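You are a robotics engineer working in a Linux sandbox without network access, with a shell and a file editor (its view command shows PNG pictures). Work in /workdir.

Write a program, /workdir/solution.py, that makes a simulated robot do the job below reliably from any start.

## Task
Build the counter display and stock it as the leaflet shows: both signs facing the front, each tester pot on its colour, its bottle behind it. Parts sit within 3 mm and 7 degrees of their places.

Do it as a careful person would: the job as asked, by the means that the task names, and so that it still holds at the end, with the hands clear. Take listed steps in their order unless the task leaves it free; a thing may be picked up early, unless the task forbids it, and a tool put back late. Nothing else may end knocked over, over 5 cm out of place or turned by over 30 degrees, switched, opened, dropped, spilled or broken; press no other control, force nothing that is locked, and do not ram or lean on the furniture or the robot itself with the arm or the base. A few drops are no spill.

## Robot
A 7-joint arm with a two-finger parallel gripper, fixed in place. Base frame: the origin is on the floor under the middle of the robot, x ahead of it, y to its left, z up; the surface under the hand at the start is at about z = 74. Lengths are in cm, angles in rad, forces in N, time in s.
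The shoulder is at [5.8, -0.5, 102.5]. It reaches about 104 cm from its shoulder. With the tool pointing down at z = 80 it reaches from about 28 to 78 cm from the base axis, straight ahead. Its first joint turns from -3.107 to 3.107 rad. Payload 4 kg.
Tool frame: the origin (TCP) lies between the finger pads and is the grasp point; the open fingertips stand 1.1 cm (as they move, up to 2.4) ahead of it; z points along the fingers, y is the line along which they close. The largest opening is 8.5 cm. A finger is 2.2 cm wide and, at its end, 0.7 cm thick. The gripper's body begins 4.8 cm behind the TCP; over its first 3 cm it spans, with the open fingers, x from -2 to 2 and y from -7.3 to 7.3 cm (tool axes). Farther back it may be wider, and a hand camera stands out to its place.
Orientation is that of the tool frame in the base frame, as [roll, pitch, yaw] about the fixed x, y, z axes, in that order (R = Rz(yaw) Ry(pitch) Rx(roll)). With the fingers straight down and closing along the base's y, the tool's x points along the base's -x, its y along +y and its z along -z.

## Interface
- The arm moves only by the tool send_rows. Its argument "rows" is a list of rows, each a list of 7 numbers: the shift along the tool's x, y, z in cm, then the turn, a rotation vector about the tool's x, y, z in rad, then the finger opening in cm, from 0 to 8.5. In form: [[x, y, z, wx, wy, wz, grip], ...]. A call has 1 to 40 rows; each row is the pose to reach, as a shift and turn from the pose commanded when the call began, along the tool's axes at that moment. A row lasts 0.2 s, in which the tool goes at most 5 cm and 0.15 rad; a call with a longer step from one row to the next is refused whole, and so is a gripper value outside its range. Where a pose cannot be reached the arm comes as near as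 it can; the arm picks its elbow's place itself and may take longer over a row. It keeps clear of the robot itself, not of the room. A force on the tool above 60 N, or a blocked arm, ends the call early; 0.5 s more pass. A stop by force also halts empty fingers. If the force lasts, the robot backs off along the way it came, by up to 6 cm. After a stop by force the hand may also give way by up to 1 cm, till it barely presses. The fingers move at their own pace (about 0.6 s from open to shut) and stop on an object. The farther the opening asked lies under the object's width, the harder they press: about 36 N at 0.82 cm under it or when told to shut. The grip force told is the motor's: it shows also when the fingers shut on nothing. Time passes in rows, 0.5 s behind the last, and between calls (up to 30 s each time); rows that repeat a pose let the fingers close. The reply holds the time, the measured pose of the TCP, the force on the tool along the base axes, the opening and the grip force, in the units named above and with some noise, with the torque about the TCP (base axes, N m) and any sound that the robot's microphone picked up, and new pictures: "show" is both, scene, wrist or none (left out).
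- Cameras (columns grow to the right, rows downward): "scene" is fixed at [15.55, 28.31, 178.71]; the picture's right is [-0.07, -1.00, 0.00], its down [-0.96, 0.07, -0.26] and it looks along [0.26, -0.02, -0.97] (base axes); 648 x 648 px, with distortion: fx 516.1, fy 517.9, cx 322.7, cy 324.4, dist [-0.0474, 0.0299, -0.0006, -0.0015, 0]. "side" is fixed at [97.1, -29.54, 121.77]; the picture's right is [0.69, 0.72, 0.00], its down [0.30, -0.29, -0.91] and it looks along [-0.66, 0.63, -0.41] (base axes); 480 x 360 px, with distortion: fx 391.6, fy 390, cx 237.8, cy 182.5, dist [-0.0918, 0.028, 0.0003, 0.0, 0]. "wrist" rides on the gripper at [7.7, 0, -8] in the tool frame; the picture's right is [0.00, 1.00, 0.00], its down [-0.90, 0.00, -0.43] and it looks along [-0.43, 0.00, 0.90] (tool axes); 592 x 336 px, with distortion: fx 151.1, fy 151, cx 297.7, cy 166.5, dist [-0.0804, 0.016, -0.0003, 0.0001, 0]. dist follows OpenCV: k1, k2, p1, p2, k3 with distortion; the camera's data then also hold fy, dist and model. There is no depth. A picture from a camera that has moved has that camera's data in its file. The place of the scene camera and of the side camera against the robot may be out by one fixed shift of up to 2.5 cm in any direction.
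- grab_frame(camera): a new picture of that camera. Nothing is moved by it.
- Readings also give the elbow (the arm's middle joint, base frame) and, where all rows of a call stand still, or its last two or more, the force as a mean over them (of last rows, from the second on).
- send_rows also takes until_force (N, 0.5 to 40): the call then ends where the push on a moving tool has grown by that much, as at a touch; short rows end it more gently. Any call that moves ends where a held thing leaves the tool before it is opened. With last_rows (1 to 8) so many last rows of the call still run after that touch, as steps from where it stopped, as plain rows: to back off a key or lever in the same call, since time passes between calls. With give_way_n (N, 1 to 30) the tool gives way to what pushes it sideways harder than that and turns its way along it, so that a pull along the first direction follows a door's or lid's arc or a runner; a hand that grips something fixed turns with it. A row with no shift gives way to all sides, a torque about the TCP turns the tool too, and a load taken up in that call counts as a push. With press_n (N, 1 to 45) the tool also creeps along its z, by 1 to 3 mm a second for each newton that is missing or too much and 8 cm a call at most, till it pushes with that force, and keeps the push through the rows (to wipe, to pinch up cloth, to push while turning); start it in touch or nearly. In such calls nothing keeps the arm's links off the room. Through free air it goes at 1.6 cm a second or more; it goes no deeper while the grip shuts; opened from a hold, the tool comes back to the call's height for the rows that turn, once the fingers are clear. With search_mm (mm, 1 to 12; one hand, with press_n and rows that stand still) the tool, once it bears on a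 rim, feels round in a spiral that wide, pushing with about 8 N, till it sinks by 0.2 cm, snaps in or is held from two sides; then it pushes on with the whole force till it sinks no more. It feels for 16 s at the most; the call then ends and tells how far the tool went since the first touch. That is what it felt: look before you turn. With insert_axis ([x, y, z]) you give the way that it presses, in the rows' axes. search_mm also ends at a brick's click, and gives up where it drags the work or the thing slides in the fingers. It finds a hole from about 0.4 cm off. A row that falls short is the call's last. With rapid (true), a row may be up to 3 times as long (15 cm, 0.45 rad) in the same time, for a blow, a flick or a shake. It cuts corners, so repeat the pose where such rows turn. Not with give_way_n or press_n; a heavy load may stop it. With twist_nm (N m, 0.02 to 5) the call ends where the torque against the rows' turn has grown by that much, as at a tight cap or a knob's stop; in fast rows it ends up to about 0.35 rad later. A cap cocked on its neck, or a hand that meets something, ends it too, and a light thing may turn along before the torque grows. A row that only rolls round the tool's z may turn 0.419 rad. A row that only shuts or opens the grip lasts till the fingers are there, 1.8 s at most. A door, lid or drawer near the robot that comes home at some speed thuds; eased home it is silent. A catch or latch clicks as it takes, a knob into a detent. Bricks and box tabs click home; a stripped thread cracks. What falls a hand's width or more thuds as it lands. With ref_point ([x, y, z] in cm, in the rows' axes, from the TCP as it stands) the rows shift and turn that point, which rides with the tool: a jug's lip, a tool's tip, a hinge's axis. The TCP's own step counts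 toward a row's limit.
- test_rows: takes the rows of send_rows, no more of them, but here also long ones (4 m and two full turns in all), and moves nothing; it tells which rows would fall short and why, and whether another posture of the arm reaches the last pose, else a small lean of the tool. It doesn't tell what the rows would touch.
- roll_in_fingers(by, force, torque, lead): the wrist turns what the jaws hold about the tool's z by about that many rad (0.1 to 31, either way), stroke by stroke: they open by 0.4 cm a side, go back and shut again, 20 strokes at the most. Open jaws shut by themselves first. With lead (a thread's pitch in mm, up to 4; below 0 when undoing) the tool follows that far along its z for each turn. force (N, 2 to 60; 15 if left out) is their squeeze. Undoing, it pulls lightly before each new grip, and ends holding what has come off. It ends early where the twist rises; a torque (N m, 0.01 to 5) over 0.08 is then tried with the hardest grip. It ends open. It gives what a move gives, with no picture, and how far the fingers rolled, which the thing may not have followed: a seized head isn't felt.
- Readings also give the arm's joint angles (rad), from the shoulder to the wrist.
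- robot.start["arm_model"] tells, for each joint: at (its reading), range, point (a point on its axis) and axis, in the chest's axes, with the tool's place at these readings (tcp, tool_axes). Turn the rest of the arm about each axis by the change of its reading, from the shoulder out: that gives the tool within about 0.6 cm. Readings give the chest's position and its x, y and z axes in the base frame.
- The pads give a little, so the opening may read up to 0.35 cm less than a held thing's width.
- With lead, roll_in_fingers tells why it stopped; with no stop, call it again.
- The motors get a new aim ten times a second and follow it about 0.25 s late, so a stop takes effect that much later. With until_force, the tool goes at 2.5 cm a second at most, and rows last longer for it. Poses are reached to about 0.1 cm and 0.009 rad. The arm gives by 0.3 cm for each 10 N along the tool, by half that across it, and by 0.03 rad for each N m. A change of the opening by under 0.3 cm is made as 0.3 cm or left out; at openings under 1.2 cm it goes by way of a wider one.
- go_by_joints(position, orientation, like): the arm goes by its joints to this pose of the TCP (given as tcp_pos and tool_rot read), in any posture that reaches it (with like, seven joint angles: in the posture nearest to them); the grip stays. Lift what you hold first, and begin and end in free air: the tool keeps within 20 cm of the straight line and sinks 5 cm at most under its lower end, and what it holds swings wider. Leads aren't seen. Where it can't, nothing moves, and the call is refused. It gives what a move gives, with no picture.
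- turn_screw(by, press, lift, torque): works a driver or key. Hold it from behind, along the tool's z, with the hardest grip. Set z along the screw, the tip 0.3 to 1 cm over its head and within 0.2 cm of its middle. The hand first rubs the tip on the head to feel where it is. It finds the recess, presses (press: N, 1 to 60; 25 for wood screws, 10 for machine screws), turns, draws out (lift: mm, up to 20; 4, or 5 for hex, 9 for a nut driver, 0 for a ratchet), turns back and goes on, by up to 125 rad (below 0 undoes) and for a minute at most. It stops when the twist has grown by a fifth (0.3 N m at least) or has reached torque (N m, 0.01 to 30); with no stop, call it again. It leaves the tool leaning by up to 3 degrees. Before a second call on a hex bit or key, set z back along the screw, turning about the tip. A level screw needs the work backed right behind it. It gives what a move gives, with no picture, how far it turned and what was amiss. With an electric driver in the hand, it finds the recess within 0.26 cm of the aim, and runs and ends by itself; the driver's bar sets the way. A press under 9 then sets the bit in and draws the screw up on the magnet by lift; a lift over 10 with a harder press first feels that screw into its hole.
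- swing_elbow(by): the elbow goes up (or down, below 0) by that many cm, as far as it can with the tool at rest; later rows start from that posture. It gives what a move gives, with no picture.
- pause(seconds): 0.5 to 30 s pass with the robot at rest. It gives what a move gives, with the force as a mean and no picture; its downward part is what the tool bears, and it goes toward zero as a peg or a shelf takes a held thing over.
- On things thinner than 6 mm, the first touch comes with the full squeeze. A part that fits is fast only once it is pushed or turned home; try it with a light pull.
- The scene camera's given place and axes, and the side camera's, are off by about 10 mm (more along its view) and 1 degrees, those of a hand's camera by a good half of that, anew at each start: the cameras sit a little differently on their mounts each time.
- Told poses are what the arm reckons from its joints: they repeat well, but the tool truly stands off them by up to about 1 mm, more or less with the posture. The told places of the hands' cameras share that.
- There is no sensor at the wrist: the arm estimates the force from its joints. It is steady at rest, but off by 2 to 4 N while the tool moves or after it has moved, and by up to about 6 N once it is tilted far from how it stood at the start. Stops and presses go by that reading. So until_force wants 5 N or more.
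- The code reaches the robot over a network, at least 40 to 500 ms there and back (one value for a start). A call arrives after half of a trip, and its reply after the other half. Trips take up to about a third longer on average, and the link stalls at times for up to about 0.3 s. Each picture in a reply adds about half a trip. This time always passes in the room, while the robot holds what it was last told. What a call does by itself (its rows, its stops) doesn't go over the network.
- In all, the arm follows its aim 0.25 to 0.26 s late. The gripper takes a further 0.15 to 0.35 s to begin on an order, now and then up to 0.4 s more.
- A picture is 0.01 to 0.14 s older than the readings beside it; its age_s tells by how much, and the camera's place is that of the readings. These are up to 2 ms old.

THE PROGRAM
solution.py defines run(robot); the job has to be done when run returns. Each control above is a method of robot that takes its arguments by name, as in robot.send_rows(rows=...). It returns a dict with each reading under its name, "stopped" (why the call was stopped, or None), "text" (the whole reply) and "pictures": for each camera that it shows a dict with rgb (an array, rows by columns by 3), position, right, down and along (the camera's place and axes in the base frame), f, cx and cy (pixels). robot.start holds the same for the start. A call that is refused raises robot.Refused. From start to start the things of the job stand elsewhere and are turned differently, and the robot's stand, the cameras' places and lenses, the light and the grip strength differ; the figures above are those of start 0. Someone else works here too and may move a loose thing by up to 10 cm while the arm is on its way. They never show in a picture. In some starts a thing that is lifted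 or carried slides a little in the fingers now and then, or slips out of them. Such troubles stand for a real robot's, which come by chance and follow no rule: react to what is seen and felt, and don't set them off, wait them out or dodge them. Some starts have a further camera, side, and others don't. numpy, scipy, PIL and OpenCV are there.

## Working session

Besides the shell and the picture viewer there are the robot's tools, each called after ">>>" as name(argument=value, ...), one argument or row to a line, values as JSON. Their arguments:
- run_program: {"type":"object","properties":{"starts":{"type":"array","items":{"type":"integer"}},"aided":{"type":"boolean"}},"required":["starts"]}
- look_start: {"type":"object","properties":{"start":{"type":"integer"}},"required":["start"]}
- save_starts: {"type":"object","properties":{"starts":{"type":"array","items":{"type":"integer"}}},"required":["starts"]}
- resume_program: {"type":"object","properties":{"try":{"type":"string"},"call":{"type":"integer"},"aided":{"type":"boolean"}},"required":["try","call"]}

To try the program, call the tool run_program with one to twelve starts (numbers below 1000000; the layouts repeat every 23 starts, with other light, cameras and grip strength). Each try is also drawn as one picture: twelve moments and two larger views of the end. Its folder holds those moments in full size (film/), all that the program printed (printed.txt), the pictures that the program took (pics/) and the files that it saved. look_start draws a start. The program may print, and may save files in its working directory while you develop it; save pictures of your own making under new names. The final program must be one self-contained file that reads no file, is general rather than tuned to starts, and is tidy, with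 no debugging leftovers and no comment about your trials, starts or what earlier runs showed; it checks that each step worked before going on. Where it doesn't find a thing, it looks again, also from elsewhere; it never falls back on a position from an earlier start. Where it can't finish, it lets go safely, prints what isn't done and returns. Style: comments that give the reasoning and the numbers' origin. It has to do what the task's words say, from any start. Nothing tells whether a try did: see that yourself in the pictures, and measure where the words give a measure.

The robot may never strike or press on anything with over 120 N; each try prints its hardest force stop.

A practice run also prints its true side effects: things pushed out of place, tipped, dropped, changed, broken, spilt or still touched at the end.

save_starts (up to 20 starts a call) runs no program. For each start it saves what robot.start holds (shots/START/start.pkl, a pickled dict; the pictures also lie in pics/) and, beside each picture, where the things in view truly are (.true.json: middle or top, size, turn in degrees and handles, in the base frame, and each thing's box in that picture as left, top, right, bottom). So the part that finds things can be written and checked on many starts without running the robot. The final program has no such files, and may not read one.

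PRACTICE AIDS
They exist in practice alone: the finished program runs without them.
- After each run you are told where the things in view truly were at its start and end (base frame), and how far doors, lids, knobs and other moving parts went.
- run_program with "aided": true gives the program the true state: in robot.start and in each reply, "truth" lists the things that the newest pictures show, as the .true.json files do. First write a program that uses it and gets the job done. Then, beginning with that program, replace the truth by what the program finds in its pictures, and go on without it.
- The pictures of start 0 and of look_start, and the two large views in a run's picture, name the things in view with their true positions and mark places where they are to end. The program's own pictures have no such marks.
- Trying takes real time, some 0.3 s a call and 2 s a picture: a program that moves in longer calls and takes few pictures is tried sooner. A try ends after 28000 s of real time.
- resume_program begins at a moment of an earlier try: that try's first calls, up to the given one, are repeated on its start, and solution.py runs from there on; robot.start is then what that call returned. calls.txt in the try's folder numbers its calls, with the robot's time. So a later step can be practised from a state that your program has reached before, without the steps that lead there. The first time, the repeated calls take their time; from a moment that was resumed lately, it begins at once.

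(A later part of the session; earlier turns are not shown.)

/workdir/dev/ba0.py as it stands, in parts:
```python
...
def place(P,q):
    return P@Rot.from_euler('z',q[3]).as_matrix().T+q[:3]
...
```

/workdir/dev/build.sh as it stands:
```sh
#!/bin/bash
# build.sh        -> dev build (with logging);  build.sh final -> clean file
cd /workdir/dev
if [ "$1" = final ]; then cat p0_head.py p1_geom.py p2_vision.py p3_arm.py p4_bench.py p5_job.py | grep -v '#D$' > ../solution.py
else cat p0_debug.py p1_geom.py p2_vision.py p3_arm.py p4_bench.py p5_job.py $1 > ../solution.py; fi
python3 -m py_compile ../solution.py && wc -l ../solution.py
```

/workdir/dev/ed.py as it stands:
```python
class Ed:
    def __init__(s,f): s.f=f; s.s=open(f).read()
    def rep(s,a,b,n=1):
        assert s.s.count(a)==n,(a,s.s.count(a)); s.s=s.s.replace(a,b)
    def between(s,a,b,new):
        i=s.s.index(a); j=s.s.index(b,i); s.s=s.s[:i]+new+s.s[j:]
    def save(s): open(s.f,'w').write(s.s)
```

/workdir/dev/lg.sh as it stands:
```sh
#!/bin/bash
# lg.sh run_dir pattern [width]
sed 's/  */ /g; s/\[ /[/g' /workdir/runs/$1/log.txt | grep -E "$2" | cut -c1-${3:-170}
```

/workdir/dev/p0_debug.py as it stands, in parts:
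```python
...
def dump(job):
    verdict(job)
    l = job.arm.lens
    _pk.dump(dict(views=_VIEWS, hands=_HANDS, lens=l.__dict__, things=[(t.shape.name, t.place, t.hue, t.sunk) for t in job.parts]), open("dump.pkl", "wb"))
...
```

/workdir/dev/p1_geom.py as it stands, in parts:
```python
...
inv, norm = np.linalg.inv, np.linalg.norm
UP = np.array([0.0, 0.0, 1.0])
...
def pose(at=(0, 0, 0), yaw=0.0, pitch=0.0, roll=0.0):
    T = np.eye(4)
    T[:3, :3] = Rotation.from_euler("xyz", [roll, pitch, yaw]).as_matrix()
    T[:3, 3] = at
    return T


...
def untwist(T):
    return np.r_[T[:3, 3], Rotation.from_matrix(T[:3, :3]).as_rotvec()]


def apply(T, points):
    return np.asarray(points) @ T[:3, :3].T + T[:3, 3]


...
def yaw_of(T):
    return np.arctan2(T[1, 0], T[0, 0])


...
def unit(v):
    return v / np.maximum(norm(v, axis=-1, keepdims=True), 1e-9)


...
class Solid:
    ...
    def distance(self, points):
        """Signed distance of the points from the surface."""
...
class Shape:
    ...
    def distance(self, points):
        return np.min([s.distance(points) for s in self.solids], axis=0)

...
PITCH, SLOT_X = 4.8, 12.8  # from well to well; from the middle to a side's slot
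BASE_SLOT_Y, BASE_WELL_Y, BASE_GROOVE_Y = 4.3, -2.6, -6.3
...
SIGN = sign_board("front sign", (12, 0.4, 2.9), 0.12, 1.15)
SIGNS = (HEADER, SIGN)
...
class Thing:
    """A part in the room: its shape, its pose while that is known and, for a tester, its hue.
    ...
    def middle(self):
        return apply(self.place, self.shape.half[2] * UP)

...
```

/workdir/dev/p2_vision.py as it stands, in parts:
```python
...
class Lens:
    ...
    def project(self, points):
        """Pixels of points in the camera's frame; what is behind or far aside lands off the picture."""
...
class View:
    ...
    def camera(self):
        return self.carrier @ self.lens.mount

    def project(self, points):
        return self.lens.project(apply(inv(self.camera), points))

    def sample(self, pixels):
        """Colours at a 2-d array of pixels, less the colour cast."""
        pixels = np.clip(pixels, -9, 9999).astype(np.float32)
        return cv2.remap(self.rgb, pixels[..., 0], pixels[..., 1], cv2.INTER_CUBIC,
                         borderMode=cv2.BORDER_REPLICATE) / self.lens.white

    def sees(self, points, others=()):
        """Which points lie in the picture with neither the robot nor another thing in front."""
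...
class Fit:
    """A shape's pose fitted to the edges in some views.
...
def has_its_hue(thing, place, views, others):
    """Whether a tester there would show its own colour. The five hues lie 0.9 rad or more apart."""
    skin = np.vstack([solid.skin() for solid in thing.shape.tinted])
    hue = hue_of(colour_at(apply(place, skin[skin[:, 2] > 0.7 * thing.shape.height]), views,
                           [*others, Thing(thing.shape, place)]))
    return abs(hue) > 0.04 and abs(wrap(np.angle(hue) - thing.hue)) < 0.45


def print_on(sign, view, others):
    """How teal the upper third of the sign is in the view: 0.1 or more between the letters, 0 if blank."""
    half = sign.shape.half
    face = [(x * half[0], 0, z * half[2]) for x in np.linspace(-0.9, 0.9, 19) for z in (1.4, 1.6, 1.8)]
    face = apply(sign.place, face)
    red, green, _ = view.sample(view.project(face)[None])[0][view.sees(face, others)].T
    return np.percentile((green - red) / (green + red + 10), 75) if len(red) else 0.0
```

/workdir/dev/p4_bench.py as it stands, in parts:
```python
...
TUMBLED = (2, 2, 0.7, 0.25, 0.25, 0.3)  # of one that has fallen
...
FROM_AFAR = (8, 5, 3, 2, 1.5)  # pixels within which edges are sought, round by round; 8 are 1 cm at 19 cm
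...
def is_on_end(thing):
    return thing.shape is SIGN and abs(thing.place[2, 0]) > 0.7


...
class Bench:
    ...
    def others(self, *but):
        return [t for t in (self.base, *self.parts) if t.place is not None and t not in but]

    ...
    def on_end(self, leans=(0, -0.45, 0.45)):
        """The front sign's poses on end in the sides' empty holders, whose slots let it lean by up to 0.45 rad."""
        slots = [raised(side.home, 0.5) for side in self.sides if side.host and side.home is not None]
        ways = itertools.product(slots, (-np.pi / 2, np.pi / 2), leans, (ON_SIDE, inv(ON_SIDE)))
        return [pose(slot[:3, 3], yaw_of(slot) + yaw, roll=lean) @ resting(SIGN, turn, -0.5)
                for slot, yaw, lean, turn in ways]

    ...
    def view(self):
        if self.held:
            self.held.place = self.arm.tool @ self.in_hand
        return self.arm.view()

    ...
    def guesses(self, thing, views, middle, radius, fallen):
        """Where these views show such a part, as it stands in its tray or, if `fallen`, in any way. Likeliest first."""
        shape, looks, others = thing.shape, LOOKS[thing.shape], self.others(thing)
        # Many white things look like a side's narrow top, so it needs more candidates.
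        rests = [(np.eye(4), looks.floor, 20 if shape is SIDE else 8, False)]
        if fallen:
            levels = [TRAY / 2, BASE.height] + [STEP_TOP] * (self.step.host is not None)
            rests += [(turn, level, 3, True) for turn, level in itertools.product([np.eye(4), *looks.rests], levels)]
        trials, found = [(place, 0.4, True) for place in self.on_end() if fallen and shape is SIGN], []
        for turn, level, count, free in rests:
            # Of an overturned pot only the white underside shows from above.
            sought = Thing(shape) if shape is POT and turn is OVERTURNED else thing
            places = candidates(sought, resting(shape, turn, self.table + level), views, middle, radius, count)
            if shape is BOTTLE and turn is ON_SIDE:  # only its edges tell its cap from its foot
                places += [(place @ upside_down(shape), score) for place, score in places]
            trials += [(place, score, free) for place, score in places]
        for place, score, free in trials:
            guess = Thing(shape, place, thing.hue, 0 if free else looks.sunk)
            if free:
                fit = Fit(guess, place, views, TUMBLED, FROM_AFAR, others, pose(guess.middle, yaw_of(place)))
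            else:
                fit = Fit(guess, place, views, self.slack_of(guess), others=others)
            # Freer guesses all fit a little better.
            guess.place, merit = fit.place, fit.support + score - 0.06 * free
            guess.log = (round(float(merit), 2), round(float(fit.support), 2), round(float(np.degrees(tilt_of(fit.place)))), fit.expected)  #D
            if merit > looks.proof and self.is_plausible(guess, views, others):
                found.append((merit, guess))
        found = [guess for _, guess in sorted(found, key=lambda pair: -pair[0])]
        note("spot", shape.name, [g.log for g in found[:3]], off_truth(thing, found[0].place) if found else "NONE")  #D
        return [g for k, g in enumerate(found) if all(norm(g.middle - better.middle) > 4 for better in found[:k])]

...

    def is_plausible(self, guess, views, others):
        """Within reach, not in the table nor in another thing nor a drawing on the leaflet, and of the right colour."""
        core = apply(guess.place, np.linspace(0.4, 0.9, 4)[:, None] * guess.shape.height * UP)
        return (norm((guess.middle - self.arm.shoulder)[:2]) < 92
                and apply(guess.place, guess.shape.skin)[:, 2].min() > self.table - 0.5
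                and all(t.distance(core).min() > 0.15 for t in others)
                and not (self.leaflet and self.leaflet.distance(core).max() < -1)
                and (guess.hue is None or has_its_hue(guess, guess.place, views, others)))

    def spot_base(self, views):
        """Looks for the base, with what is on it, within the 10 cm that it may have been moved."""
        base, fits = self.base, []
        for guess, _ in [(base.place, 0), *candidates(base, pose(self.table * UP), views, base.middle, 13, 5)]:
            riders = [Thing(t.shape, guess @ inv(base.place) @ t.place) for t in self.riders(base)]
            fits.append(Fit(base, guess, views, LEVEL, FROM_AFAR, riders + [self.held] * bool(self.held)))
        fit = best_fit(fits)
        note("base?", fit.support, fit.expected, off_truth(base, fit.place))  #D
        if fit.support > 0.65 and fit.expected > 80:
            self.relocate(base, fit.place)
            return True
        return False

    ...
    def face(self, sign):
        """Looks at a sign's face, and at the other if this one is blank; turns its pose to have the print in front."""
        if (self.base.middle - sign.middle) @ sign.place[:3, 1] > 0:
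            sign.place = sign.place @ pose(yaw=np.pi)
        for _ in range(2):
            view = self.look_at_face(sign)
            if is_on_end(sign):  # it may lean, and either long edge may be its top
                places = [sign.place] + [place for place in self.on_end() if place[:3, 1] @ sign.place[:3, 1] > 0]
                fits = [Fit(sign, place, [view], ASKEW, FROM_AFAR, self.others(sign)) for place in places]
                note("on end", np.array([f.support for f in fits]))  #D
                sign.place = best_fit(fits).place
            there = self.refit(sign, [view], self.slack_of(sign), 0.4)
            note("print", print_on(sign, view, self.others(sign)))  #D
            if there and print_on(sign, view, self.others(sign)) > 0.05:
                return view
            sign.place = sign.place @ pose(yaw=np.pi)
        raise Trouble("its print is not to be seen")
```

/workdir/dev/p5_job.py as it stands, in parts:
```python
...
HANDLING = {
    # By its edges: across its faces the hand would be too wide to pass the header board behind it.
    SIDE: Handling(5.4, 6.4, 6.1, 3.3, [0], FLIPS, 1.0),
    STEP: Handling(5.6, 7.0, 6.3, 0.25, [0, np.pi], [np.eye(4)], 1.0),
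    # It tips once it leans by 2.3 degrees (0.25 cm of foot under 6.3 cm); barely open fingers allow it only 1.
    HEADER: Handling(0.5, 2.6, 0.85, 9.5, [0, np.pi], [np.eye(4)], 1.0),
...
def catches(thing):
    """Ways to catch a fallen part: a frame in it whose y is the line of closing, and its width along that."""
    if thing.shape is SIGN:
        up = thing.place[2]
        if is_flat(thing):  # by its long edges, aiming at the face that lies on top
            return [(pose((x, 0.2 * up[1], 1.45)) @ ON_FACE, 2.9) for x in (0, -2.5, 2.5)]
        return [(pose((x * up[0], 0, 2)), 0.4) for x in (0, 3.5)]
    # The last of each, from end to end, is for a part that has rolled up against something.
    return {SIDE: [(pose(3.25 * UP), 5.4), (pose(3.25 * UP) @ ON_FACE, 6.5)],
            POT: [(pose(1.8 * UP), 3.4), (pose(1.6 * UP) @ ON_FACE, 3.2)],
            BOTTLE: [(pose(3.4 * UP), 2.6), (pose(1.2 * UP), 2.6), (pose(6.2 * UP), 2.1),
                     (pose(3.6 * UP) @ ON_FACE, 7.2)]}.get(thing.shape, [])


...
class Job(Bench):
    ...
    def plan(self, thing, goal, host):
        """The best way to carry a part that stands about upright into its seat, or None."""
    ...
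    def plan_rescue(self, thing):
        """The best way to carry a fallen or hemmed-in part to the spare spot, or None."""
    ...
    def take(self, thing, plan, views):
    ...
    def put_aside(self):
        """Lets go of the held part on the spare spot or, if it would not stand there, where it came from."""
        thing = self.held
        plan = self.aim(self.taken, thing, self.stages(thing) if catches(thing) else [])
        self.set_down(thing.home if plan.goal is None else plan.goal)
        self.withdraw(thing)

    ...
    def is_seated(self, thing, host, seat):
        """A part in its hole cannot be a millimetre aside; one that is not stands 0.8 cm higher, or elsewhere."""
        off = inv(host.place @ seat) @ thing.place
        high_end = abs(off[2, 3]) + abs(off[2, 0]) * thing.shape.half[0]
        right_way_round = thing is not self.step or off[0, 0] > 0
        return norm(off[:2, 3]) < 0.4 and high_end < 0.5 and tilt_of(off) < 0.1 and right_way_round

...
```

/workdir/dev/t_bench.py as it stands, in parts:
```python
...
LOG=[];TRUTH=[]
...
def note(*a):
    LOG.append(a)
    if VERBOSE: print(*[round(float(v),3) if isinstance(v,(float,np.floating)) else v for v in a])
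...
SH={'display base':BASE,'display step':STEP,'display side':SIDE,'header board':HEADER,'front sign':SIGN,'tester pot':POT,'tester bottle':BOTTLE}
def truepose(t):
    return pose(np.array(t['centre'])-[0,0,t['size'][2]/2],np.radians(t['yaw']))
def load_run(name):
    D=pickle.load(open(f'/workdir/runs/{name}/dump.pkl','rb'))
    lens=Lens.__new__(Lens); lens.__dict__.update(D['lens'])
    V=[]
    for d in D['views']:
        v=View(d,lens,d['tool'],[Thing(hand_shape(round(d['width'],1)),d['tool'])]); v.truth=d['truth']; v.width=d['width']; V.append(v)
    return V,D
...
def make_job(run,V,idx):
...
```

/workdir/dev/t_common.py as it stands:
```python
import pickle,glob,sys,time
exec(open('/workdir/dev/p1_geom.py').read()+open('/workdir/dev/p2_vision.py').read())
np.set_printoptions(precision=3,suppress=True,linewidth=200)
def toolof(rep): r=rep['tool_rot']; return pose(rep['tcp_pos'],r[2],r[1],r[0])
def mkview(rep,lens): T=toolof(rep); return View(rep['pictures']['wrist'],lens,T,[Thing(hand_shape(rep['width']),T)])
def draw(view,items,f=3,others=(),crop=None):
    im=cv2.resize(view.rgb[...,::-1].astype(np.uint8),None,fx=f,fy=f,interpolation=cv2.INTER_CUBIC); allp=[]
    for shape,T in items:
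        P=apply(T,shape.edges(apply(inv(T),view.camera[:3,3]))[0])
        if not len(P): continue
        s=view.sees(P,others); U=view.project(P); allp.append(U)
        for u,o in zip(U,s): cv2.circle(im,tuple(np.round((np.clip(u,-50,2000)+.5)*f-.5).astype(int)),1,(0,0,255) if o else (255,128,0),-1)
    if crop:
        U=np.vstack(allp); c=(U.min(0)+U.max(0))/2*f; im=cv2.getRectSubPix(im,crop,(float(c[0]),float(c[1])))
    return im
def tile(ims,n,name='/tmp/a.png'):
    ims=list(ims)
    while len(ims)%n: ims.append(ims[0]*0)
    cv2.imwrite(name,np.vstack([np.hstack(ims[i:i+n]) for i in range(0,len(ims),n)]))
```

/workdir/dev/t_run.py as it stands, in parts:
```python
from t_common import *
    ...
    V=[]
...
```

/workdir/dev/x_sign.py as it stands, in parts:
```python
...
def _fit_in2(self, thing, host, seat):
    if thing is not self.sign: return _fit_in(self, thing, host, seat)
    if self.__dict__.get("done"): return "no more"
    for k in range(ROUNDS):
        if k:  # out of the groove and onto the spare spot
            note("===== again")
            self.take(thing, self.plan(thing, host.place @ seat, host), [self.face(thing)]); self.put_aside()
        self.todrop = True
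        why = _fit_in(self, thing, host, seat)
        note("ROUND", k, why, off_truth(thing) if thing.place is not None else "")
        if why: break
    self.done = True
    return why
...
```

```bash
cd /workdir/dev; ./lg.sh 023_start0 '=====|FORCED|TROUBLE|STAGE|plan|DRAG|FELT|SEARCHED|DOWN|bite|closed|print|SEAT f|ASKEW' 130 | sed -n '/===== front/,$p' | head -30; export OMP_NUM_THREADS=1; ./lg.sh 024_start2 'view|spot front|DRAG|FORCED' 60 | sed -n '/FORCED/,$p' | head -24
```

```text
===== front sign
print 0.134
plan front sign 1.411 lean 0.55 wind 2.538 -0.016
bite 1.257 1.249
closed 0.42 32.2
FORCED OFF front sign 0.468
DOWN 0.781
FELT 0.031 0.779
SEARCHED -0.155 [0.429 0.544]
SEAT front sign 0.952 82 0.01 truth-off [0.01 0.04 -0.02] tilt 0
ASKEW? 0.442 [-0.066 -0.072 0.362 0.002 0.068 -0.003] truth-off [-0.02 0.06 0.36] tilt 0
ASKEW? 0.5 [0.416 0.105 0.488 -0.015 -0.045 0.009] truth-off [-0.14 0.07 0.44] tilt 4
SEAT front sign 0.925 84 0.082 truth-off [-0.04 0.06 -0.03] tilt 0
ASKEW? 0.897 [-0.113 -0.138 0.389 0.004 0.066 0.007] truth-off [-0.05 0.15 0.36] tilt 0
ASKEW? 0.765 [-0.224 -0.066 0.481 -0.067 0.051 0.003] truth-off [-0.04 -0.02 0.42] tilt 4
ASKEW? 0.954 [-0.474 -0.003 0.488 -0. 0.05 0.002] truth-off [0.16 0.19 0.46] tilt 0
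FORCED DROP front sign 23 32 [44.52 25.14 86.66]
 view 50
 view 51
 view 52
 view 53
spot front sign [(1.15, 0.92, 9, 236), (1.1, 0.92, 9, 235)] 
 view 54
 view 55
DRAG [-1.75 -3.031 0. ] 0.46
 view 56
 view 57
 view 58
 view 59
spot front sign [] NONE
 view 60
 view 61
 view 62
 view 63
spot front sign [(1.09, 0.71, 17, 343)] truth-off [-19.32 28
 view 64
 view 65
 view 66
 view 67
spot front sign [(1.08, 0.76, 0, 132)] truth-off [-23.04 44.
```

```bash
cd /workdir/dev; cat p0_debug.py t_bench.py | cut -c1-200
```

```text
import pickle as _pk, time as _tm
import numpy as _np
_np.set_printoptions(precision=3, suppress=True, linewidth=220)
_LOG = open("log.txt", "w"); _VIEWS = []; _HANDS = []; _STATE = dict(truth=[], n=0)
def note(*a):
    if a and a[0] == "rows":
        r = a[3]; _STATE["n"] += 1
        if r.get("truth"): _STATE["truth"] = r["truth"]
        a = ("   [%.0fs] rows" % r["clock"], a[1], " ".join("%s=%s" % kv for kv in a[2].items() if kv[0] != "insert_axis"), _np.array(r["tcp_pos"]), "F", _np.array(r["ft_force"]), "M", _np.array(r["wr
             "q", _np.round(r["joint angles"], 1), (r["stopped"] or "").replace("the force on the tool changed by as much as was asked; the commanded pose now lies on the row's line, as far along as t
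    print(*[round(float(v), 3) if isinstance(v, (float, _np.floating)) else v for v in a], file=_LOG, flush=True)
def _extra(text):
    skip = ("clock", "tcp_pos", "tool_rot", "ft_force", "wrist_torque", "width", "finger_force", "joint angles", "elbow", "chest", "picture", "stopped")
    skip += ("joints allow", "mean force")
    return " | ".join(l for l in text.splitlines() if l.strip() and not l.strip().startswith(skip) and "pics/" not in l)[:300]
def keep_view(view, arm):
    _VIEWS.append(dict(rgb=view.rgb.astype(_np.uint8), tool=view.carrier, width=arm.width, clock=arm.reply["clock"], truth=arm.reply.get("truth")))
    view.number = len(_VIEWS) - 1
    note("   view", view.number)
def verdict(job):
    T = job.robot.grab_frame(camera="scene").get("truth") or []
    T += [t for v in _VIEWS[-3:] for t in v["truth"] or [] if "side" in t["name"] or "sign" in t["name"] or "pot" in t["name"]]
    B = [t for t in T if "base" in t["name"]]
    if not B: return
    base = pose(_np.array(B[0]["centre"]) - [0, 0, 0.9], yaw_of(job.base.place)); out = []
    for thing, host, seat in job.steps:
        c = apply((base @ job.steps[2][2] if host is job.step else base) @ seat, thing.shape.half[2] * UP)
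        C = [t for t in T if thing.shape.name in t["name"]]
        if not C: out.append(thing.shape.name + "?"); continue
        t = min(C, key=lambda t: norm(c - t["centre"])); d = norm(c - t["centre"])
        if d > 0.25 or t["tilt"] > 5: out.append("%s %.2f/%d" % (thing.shape.name, d, t["tilt"]))
    note("VERDICT", out or "ok"); print("VERDICT", out or "ok")
def dump(job):
    verdict(job)
    l = job.arm.lens
    _pk.dump(dict(views=_VIEWS, hands=_HANDS, lens=l.__dict__, things=[(t.shape.name, t.place, t.hue, t.sunk) for t in job.parts]), open("dump.pkl", "wb"))
def off_truth(thing, place=None):
    place = thing.place if place is None else place
    c = place[:3, 3] + place[:3, 2] * thing.shape.height / 2
    T = [t for t in _STATE["truth"] if thing.shape.name in t["name"]]
    if not T: return ""
    t = min(T, key=lambda t: _np.linalg.norm(c - t["centre"]))
    return "truth-off %s tilt %s" % (_np.round(c - t["centre"], 2), t.get("tilt"))
import pickle,sys,time,types
src=''.join(open('/workdir/dev/'+f).read() for f in ('p1_geom.py','p2_vision.py','p3_arm.py','p4_bench.py','p5_job.py'))
exec(src)
np.set_printoptions(precision=3,suppress=True,linewidth=200)
LOG=[];TRUTH=[]
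VERBOSE=False
def note(*a):
    LOG.append(a)
    if VERBOSE: print(*[round(float(v),3) if isinstance(v,(float,np.floating)) else v for v in a])
def off_truth(thing,place=None):
    place=thing.place if place is None else place
    c=place[:3,3]+place[:3,2]*thing.shape.height/2
    T=[t for t in TRUTH if thing.shape.name in t['name']]
    return round(float(min(norm(c-t['centre']) for t in T)),2) if T else -1
SH={'display base':BASE,'display step':STEP,'display side':SIDE,'header board':HEADER,'front sign':SIGN,'tester pot':POT,'tester bottle':BOTTLE}
def truepose(t):
    return pose(np.array(t['centre'])-[0,0,t['size'][2]/2],np.radians(t['yaw']))
def load_run(name):
    D=pickle.load(open(f'/workdir/runs/{name}/dump.pkl','rb'))
    lens=Lens.__new__(Lens); lens.__dict__.update(D['lens'])
    V=[]
    for d in D['views']:
        v=View(d,lens,d['tool'],[Thing(hand_shape(round(d['width'],1)),d['tool'])]); v.truth=d['truth']; v.width=d['width']; V.append(v)
    return V,D
def truth_of(V):
    T={}
    for v in V:
        for t in v.truth or []: T[(t['name'],*np.round(np.array(t['centre'])/1.5))]=t
    return list(T.values())
HUES=np.radians([-9,42,105,-173,-92])
def make_job(run,V,idx):
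    start=int(run.split('start')[1])
    st=pickle.load(open(f'/workdir/shots/{start if start<40 else start%23}/start.pkl','rb'))
    job=Job(types.SimpleNamespace(start=st)); job.arm.lens=V[0].lens
    TRUTH[:]=truth_of([V[i] for i in idx])
    base=[t for t in TRUTH if 'base' in t['name']][0]
    job.base.place=truepose(base); job.table=73.95
    for h,p,b in zip(HUES,job.pots,job.bottles): p.hue=b.hue=h
    return job
```

```bash
cd /workdir/dev; export OMP_NUM_THREADS=1; python3 t_run.py 024_start2 50,51,52,55,56,57,58,59,63 3 1.3 130,0,490,230
```

```text
(no output)
```

View /tmp/a.png

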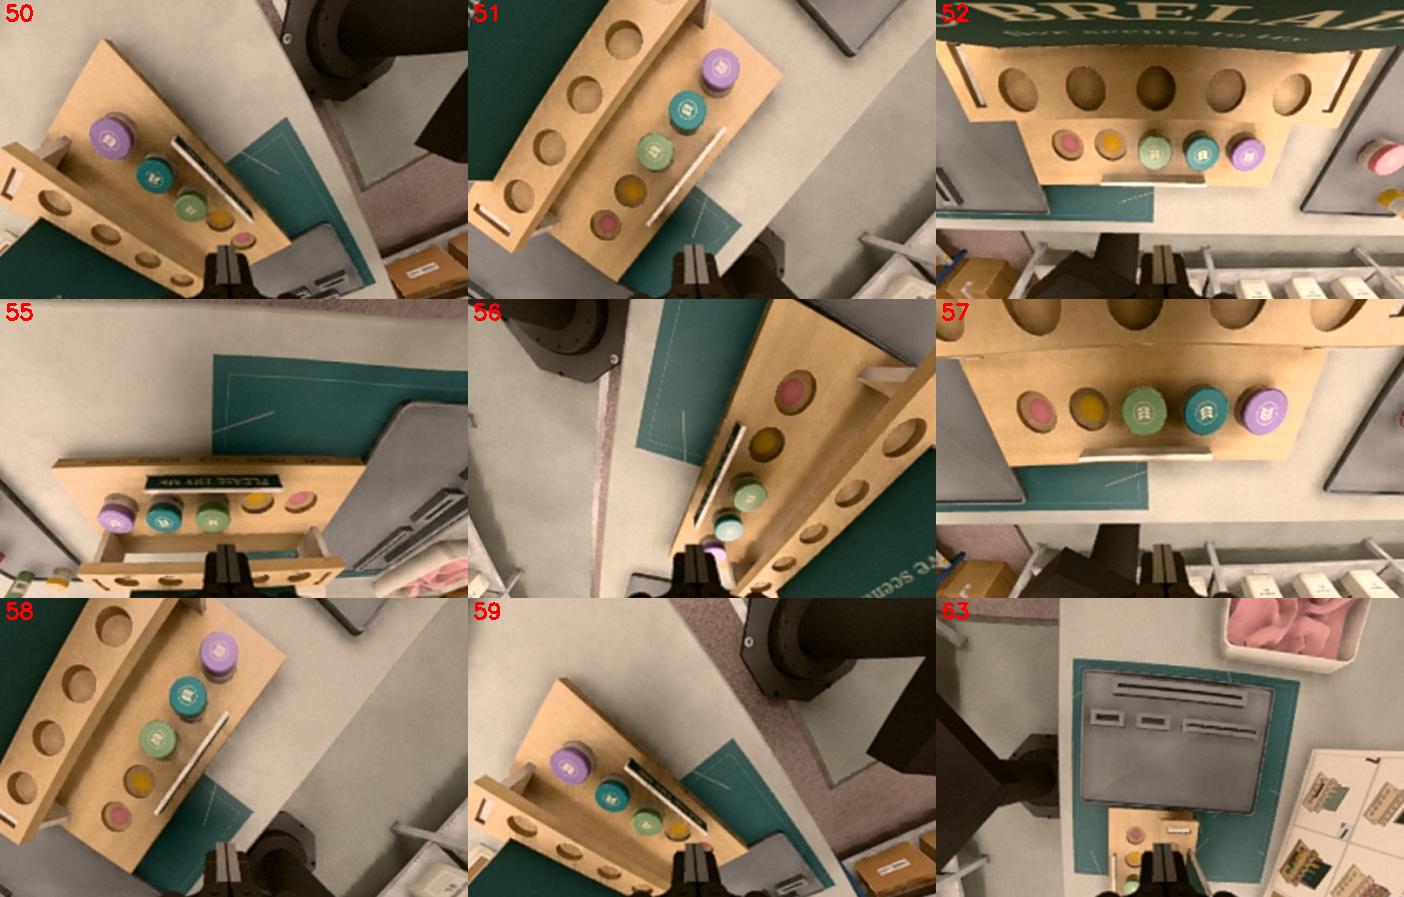

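```bash
cd /workdir/dev; python3 - <<'EOF'
from ed import Ed
e=Ed('p4_bench.py')
e.rep('''        trials, found = [(place, 0.4, True) for place in self.on_end() if fallen and shape is SIGN], []
''','''        trials, found = [], []
        if fallen and shape is SIGN:  # it shows too little from above to be picked out in these places
            seat = self.base.place @ pose((0, BASE_GROOVE_Y, 1))
            trials += [(place, 0.4, True) for place in (seat, seat @ pose(yaw=np.pi), *self.on_end())]
''')
e.rep('''            trials += [(place, score, free) for place, score in places]
''','''            if shape in SIGNS and turn[2, 2] > 0.5:  # or its front from its back
                places += [(place @ pose(yaw=np.pi), score) for place, score in places]
            trials += [(place, score, free) for place, score in places]
''')
e.rep('''self.is_plausible(guess, views, others):
                found''','''self.is_plausible(guess, views, others, fallen):
                found''')
e.between('''    def is_plausible''','''    def spot_base''','''    def is_plausible(self, guess, views, others, all_round):
        """Within reach, not in the table nor in another thing nor a drawing on the leaflet, and of the right colour.

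        Seen from all round, a sign also has to show its print, unless it lies on that.
        """
        core = apply(guess.place, np.linspace(0.4, 0.9, 4)[:, None] * guess.shape.height * UP)
        printed = all_round and guess.shape in SIGNS and guess.place[2, 1] < 0.55
        return (norm((guess.middle - self.arm.shoulder)[:2]) < 92
                and apply(guess.place, guess.shape.skin)[:, 2].min() > self.table - 0.5
                and all(t.distance(core).min() > 0.15 for t in others)
                and not (self.leaflet and self.leaflet.distance(core).max() < -1)
                and (guess.hue is None or has_its_hue(guess, guess.place, views, others))
                and (not printed or any(shows_print(guess, view, others) for view in views)))

''')
e.rep('''            note("print", print_on(sign, view, self.others(sign)))  #D
            if there and print_on(sign, view, self.others(sign)) > 0.05:''','''            note("print", there, shows_print(sign, view, self.others(sign)))  #D
            if there and shows_print(sign, view, self.others(sign)):''')
e.save()
e=Ed('p2_vision.py')
e.rep('''def print_on(sign, view, others):
    """How teal the upper third of the sign is in the view: 0.1 or more between the letters, 0 if blank."""''','''def shows_print(sign, view, others):
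    """Whether the upper third of the sign is teal in the view; the print scores 0.1 or more, the blank back 0."""''')
e.rep('''    return np.percentile((green - red) / (green + red + 10), 75) if len(red) else 0.0''','''    return len(red) > 0 and np.percentile((green - red) / (green + red + 10), 75) > 0.05''')
e.save()
e=Ed('p5_job.py')
e.rep('''        return [(pose((x * up[0], 0, 2)), 0.4) for x in (0, 3.5)]
''','''        # By its faces: nearer to its upper end, or between two pots.
        return [(pose((x, 0, 2)), 0.4) for x in ((0, 3.5 * up[0]) if is_on_end(thing) else (0, -PITCH / 2, PITCH / 2))]
''')
e.rep('''        right_way_round = thing is not self.step or off[0, 0] > 0
''','''        right_way_round = len(HANDLING[thing.shape].turns) > 1 or off[0, 0] > 0
''')
e.save()
e=Ed('x_sign.py')
e.rep('''self.take(thing, self.plan(thing, host.place @ seat, host), [self.face(thing)]); self.put_aside()''','''views = [self.face(thing)]; plan = self.plan(thing, host.place @ seat, host) or self.plan_rescue(thing)
            self.take(thing, plan, views); self.put_aside()''')
e.save()
EOF
cat > /tmp/t2.py <<'EOF'
from t_bench import *
import t_bench
run='024_start2'; V,D=load_run(run)
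for idx in ((50,51,52,53),(56,57,58,59),(64,65,66,67),(68,69,70,71),(60,61,62,63)):
    job=make_job(run,V,idx if idx[0]<60 else (56,57,58,59)); views=[V[i] for i in idx]
    for t,(n,p,h,s) in zip(job.parts,D['things']): t.place=p; t.hue=h; t.sunk=s
    job.sign.place=None; LOG.clear()
    mid=apply(views[0].camera,21*unit(np.array([0,-.2,1])))
    g=job.guesses(job.sign,views,mid if idx[0]!=60 else job.base.middle,14 if idx[0]!=60 else 45,True); print(idx,LOG[-1],[ (x.middle.round(1),round(x.place[2,1],2)) for x in g[:2]])
EOF
export OMP_NUM_THREADS=1; python3 - < /tmp/t2.py
```

```text
(50, 51, 52, 53) ('spot', 'front sign', [], 'NONE') []
(56, 57, 58, 59) ('spot', 'front sign', [], 'NONE') []
(64, 65, 66, 67) ('spot', 'front sign', [], 'NONE') []
(68, 69, 70, 71) ('spot', 'front sign', [], 'NONE') []
(60, 61, 62, 63) ('spot', 'front sign', [(1.09, 0.69, 17, 308), (1.08, 0.69, 17, 311), (1.0, 0.66, 10, 235)], 35.5) [(array([27.2, 56.4, 76.4]), np.float64(0.29))]
```

```bash
cd /workdir/dev; python3 - <<'EOF'
from ed import Ed
e=Ed('p2_vision.py')
e.between('''    half = sign.shape.half
    face = ''','''    return len(red) > 0''','''    half = sign.shape.half
    face = apply(sign.place, half * [(x, -1, z) for x in np.linspace(-0.9, 0.9, 19) for z in (1.3, 1.5, 1.7)])
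    red, green, _ = view.sample(view.project(face)[None])[0][view.sees(face, [*others, sign])].T
''')
e.save()
EOF
export OMP_NUM_THREADS=1; python3 - < /tmp/t2.py; cat > /tmp/t3.py <<'EOF'
from t_bench import *
# print score over all runs: true signs (standing), front and back, in all views within 30 cm
import glob
def score(sign,view):
    half = sign.shape.half
    face = apply(sign.place, half * [(x, -1, z) for x in np.linspace(-0.9, 0.9, 19) for z in (1.3, 1.5, 1.7)])
    red, green, _ = view.sample(view.project(face)[None])[0][view.sees(face, [sign])].T
    return np.percentile((green - red) / (green + red + 10), 75) if len(red)>30 else None
R={}
for f in sorted(glob.glob('/workdir/runs/020_start*/dump.pkl')):
    V,D=load_run(f.split('/')[3])
    for v in V:
        for t in v.truth or []:
            if t['name'] in('front sign','header board') and t['tilt']<4 and norm(v.camera[:3,3]-t['centre'])<28 and v.width<0.2:
                for flip in (0,1):
                    s=Thing(SH[t['name']],truepose(t)@pose(yaw=np.pi*flip)); c=-unit(v.camera[:3,3]-s.middle)@s.place[:3,1]
                    x=score(s,v)
                    if x is not None: R.setdefault((t['name'],flip,int(c*5)),[]).append(x)
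for k in sorted(R): print(k,len(R[k]),np.percentile(R[k],[0,10,50,90,100]).round(2))
EOF
python3 - < /tmp/t3.py
```

```text
(50, 51, 52, 53) ('spot', 'front sign', [], 'NONE') []
(56, 57, 58, 59) ('spot', 'front sign', [], 'NONE') []
(64, 65, 66, 67) ('spot', 'front sign', [], 'NONE') []
(68, 69, 70, 71) ('spot', 'front sign', [], 'NONE') []
(60, 61, 62, 63) ('spot', 'front sign', [(1.09, 0.69, 17, 308), (1.08, 0.69, 17, 311), (1.0, 0.66, 10, 235)], 35.5) [(array([27.2, 56.4, 76.4]), np.float64(0.29))]
('front sign', 0, 1) 8 [0.07 0.09 0.15 0.22 0.26]
('front sign', 0, 3) 8 [0.22 0.23 0.35 0.41 0.44]
('header board', 0, 1) 3 [0.08 0.11 0.25 0.29 0.3 ]
('header board', 0, 3) 9 [0.33 0.36 0.42 0.45 0.47]
('header board', 1, 1) 1 [-0.02 -0.02 -0.02 -0.02 -0.02]
```

```bash
cd /workdir/dev; cat > /tmp/t4.py <<'EOF'
from t_bench import *
run='024_start2'; V,D=load_run(run)
for idx in ((50,51,52,53),(56,57,58,59)):
    job=make_job(run,V,idx); views=[V[i] for i in idx]
    for t,(n,p,h,s) in zip(job.parts,D['things']): t.place=p; t.hue=h; t.sunk=s
    job.sign.place=None; others=job.others(job.sign)
    seat = job.base.place @ pose((0, BASE_GROOVE_Y, 1)); print(job.base.place[:3,3],np.degrees(yaw_of(job.base.place)))
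    for place in (seat,seat@pose(yaw=np.pi)):
        g=Thing(SIGN,place); fit=Fit(g,place,views,TUMBLED,FROM_AFAR,others,pose(g.middle,yaw_of(place))); g.place=fit.place
        print(round(fit.support,2),fit.expected,untwist(inv(place)@fit.place),[shows_print(g,v,others) for v in views],job.is_plausible(g,views,others,False))
EOF
export OMP_NUM_THREADS=1; python3 - < /tmp/t4.py
```

```text
[48.8 29.9 74. ] -43.99999999999999
0.97 222 [-0.083 -0.082 -0.125 -0.018 -0.008 -0.006] [np.False_, False, False, False] True
0.93 221 [ 0.103 -0.363 -0.109 -0.139  0.009 -0.004] [False, False, np.False_, False] True
[48.7 29.8 74. ] -43.99999999999999
0.94 304 [-0.028 -0.193 -0.062 -0.045 -0.002 -0.001] [np.False_, False, False, np.False_] True
0.85 278 [ 0.033 -0.336 -0.025 -0.146  0.002 -0.001] [False, np.False_, False, False] True
```

```bash
cd /workdir/dev; python3 - <<'EOF'
from ed import Ed
e=Ed('p4_bench.py')
e.rep('(place, 0.4, True) for place in (seat','(place, 0.5, True) for place in (seat')
e.rep('''self.is_plausible(guess, views, others, fallen):
                found''','''self.is_plausible(guess, views, others):
                found''')
e.rep('''            guess.log = ''','''            if fallen and shape in SIGNS and fit.place[2, 1] < 0.55:  # the holders' slots have a sign's outline, too
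                merit -= 0.25 * (not any(shows_print(guess, view, others) for view in views))
            guess.log = ''')
e.between('''    def is_plausible''','''    def spot_base''','''    def is_plausible(self, guess, views, others):
        """Within reach, not in the table nor in another thing nor a drawing on the leaflet, and of the right colour."""
        core = apply(guess.place, np.linspace(0.4, 0.9, 4)[:, None] * guess.shape.height * UP)
        return (norm((guess.middle - self.arm.shoulder)[:2]) < 92
                and apply(guess.place, guess.shape.skin)[:, 2].min() > self.table - 0.5
                and all(t.distance(core).min() > 0.15 for t in others)
                and not (self.leaflet and self.leaflet.distance(core).max() < -1)
                and (guess.hue is None or has_its_hue(guess, guess.place, views, others)))

''')
e.save()
EOF
export OMP_NUM_THREADS=1; python3 - < /tmp/t2.py; ./build.sh x_sign.py
```

```text
(50, 51, 52, 53) ('spot', 'front sign', [(1.16, 0.97, 1, 222), (1.12, 0.93, 8, 221)], 0.13) [(array([44.3, 25.4, 76.3]), np.float64(-0.02))]
(56, 57, 58, 59) ('spot', 'front sign', [(1.13, 0.94, 3, 304), (1.04, 0.85, 8, 278)], 0.14) [(array([44.2, 25.2, 76.4]), np.float64(-0.05))]
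(64, 65, 66, 67) ('spot', 'front sign', [(1.15, 0.96, 2, 119), (1.01, 0.82, 7, 198)], 0.25) [(array([44.3, 25.5, 76.5]), np.float64(0.02))]
(68, 69, 70, 71) ('spot', 'front sign', [(1.0, 0.7, 1, 164), (1.0, 0.76, 0, 219)], 45.85) [(array([31.3, 69.3, 76. ]), np.float64(0.01)), (array([21.3, 69.4, 76. ]), np.float64(-0.01))]
(60, 61, 62, 63) ('spot', 'front sign', [(1.09, 0.69, 17, 308), (1.08, 0.69, 17, 311), (1.0, 0.66, 10, 235)], 35.5) [(array([27.2, 56.4, 76.4]), np.float64(0.29))]
1887 ../solution.py
```

>>> run_program(
  starts=[3,4,5],
  aided=true,
)

```text
start 3: the program ran to its end; ended at 890 s after 244 calls; force stops 0; side effects: none; picture: runs/025_start3/film.png
truly, at the start (base frame, cm): display base middle [60.1, 35.7, 74.9], turned -52.0 degrees; display side middle [30.4, 53.7, 77.8], turned -45.0 degrees; display side middle [25.1, 48.4, 77.8], turned -45.0 degrees; display step middle [39.2, 50.6, 75.1], turned 45.0 degrees; header board middle [29.5, 60.3, 80.9], turned 45.0 degrees; front sign middle [38.5, 61.9, 76.0], turned 45.0 degrees; tester pot middle [68.0, 11.2, 76.0], turned -44.0 degrees; tester bottle middle [82.4, 14.6, 78.0], turned -44.0 degrees; tester pot middle [80.9, 24.6, 76.0], turned -44.0 degrees; tester bottle middle [69.4, 1.2, 78.0], turned -44.0 degrees; tester pot middle [63.7, 6.8, 76.0], turned -44.0 degrees; tester bottle middle [86.7, 19.0, 78.0], turned -44.0 degrees; tester pot middle [72.3, 15.7, 76.0], turned -44.0 degrees; tester bottle middle [73.7, 5.7, 78.0], turned -44.0 degrees; tester pot middle [76.6, 20.1, 76.0], turned -44.0 degrees; tester bottle middle [78.0, 10.1, 78.0], turned -44.0 degrees
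truly, at the end (base frame, cm): display base middle [57.4, 33.3, 74.9], turned -51.0 degrees; display side middle [52.7, 45.9, 78.0], turned -51.0 degrees; display side middle [68.8, 26.0, 78.0], turned -51.0 degrees; display step middle [60.8, 35.9, 81.0], turned -51.0 degrees; header board middle [62.2, 37.1, 87.0], turned -51.0 degrees; front sign middle [52.5, 29.3, 76.4], turned -51.0 degrees; tester pot middle [68.0, 11.2, 76.0], turned -44.0 degrees; tester bottle middle [82.4, 14.6, 78.0], turned -44.0 degrees; tester pot middle [80.9, 24.6, 76.0], turned -44.0 degrees; tester bottle middle [69.4, 1.2, 78.0], turned -44.0 degrees; tester pot middle [55.4, 31.6, 76.6], turned 136.0 degrees; tester bottle middle [86.7, 19.0, 78.0], turned -44.0 degrees; tester pot middle [58.4, 27.9, 76.6], turned -47.0 degrees; tester bottle middle [73.7, 5.7, 78.0], turned -44.0 degrees; tester pot middle [61.4, 24.2, 76.6], turned -45.0 degrees; tester bottle middle [78.0, 10.1, 78.0], turned -44.0 degrees
VERDICT ok

start 4: the program ran to its end; ended at 3232 s after 718 calls; force stops 0; side effects: none; picture: runs/025_start4/film.png
truly, at the start (base frame, cm): display base middle [39.0, 36.9, 74.9], turned 131.0 degrees; display side middle [11.1, 55.9, 77.8], turned -46.0 degrees; display side middle [5.7, 50.7, 77.8], turned -46.0 degrees; display step middle [19.9, 52.6, 75.1], turned 44.0 degrees; header board middle [10.3, 62.5, 80.9], turned 44.0 degrees; front sign middle [19.4, 63.9, 76.0], turned 44.0 degrees; tester pot middle [51.7, 15.4, 76.0], turned -44.0 degrees; tester bottle middle [66.0, 18.8, 78.0], turned -44.0 degrees; tester pot middle [64.6, 28.8, 76.0], turned -44.0 degrees; tester bottle middle [53.2, 5.3, 78.0], turned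 -44.0 degrees; tester pot middle [47.2, 9.2, 76.0], turned 0.0 degrees; tester bottle middle [70.3, 23.3, 78.0], turned -44.0 degrees; tester pot middle [56.0, 19.8, 76.0], turned -44.0 degrees; tester bottle middle [57.5, 9.8, 78.0], turned -44.0 degrees; tester pot middle [60.3, 24.3, 76.0], turned -44.0 degrees; tester bottle middle [61.8, 14.3, 78.0], turned -44.0 degrees
truly, at the end (base frame, cm): display base middle [39.2, 37.0, 74.9], turned 132.0 degrees; display side middle [44.4, 24.6, 78.0], turned 132.0 degrees; display side middle [27.4, 43.7, 78.0], turned 132.0 degrees; display step middle [35.9, 34.2, 81.0], turned 131.0 degrees; header board middle [34.6, 33.0, 87.0], turned 131.0 degrees; front sign middle [24.0, 56.1, 74.6], turned 45.0 degrees; tester pot middle [51.7, 15.4, 76.0], turned -44.0 degrees; tester bottle middle [66.0, 18.8, 78.0], turned -44.0 degrees; tester pot middle [64.6, 28.8, 76.0], turned -44.0 degrees; tester bottle middle [53.2, 5.3, 78.0], turned -44.0 degrees; tester pot middle [41.1, 38.8, 76.6], turned 46.0 degrees; tester bottle middle [70.3, 23.3, 78.0], turned -44.0 degrees; tester pot middle [37.9, 42.4, 76.6], turned -135.0 degrees; tester bottle middle [57.5, 9.8, 78.0], turned -44.0 degrees; tester pot middle [34.7, 45.9, 76.6], turned -32.0 degrees; tester bottle middle [61.8, 14.3, 78.0], turned -44.0 degrees
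Not done: a front sign is not in its place; no more.
VERDICT ['front sign 24.97/90']

start 5: the program ran to its end; ended at 2150 s after 444 calls; force stops 0; side effects: none; picture: runs/025_start5/film.png
truly, at the start (base frame, cm): display base middle [50.1, 37.4, 74.9], turned 136.0 degrees; display side middle [23.3, 53.7, 77.8], turned -45.0 degrees; display side middle [18.0, 48.4, 77.8], turned -45.0 degrees; display step middle [32.2, 50.6, 75.1], turned 45.0 degrees; header board middle [22.4, 60.3, 80.9], turned 45.0 degrees; front sign middle [31.5, 61.9, 76.0], turned 45.0 degrees; tester pot middle [62.7, 11.2, 76.0], turned -46.0 degrees; tester bottle middle [77.2, 14.0, 78.0], turned -46.0 degrees; tester pot middle [76.7, 22.3, 76.0], turned -145.0 degrees; tester bottle middle [63.8, 1.1, 78.0], turned -46.0 degrees; tester pot middle [58.3, 6.9, 76.0], turned -46.0 degrees; tester bottle middle [81.7, 18.3, 78.0], turned -46.0 degrees; tester pot middle [67.2, 15.5, 76.0], turned -46.0 degrees; tester bottle middle [68.3, 5.4, 78.0], turned -46.0 degrees; tester pot middle [71.7, 19.8, 76.0], turned -46.0 degrees; tester bottle middle [72.7, 9.7, 78.0], turned -46.0 degrees
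truly, at the end (base frame, cm): display base middle [50.0, 37.4, 74.9], turned 136.0 degrees; display side middle [56.3, 25.4, 78.0], turned 136.0 degrees; display side middle [37.9, 43.3, 78.0], turned 136.0 degrees; display step middle [47.1, 34.4, 81.0], turned 136.0 degrees; header board middle [45.9, 33.1, 87.0], turned 136.0 degrees; front sign middle [37.7, 57.0, 74.6], turned 57.0 degrees; tester pot middle [62.7, 11.2, 76.0], turned -46.0 degrees; tester bottle middle [77.2, 14.0, 78.0], turned -46.0 degrees; tester pot middle [76.7, 22.3, 76.0], turned -145.0 degrees; tester bottle middle [63.8, 1.1, 78.0], turned -46.0 degrees; tester pot middle [51.9, 39.3, 76.6], turned -13.0 degrees; tester bottle middle [81.7, 18.3, 78.0], turned -46.0 degrees; tester pot middle [48.4, 42.7, 76.6], turned -14.0 degrees; tester bottle middle [68.3, 5.4, 78.0], turned -46.0 degrees; tester pot middle [64.2, 32.7, 77.4], turned 140.0 degrees; tester bottle middle [72.7, 9.7, 78.0], turned -46.0 degrees
Not done: a pot is not in its place; it is nowhere to be seen.
Not done: a front sign is not in its place; no more.
VERDICT ['pot 4.77/0', 'front sign 22.55/90']
```

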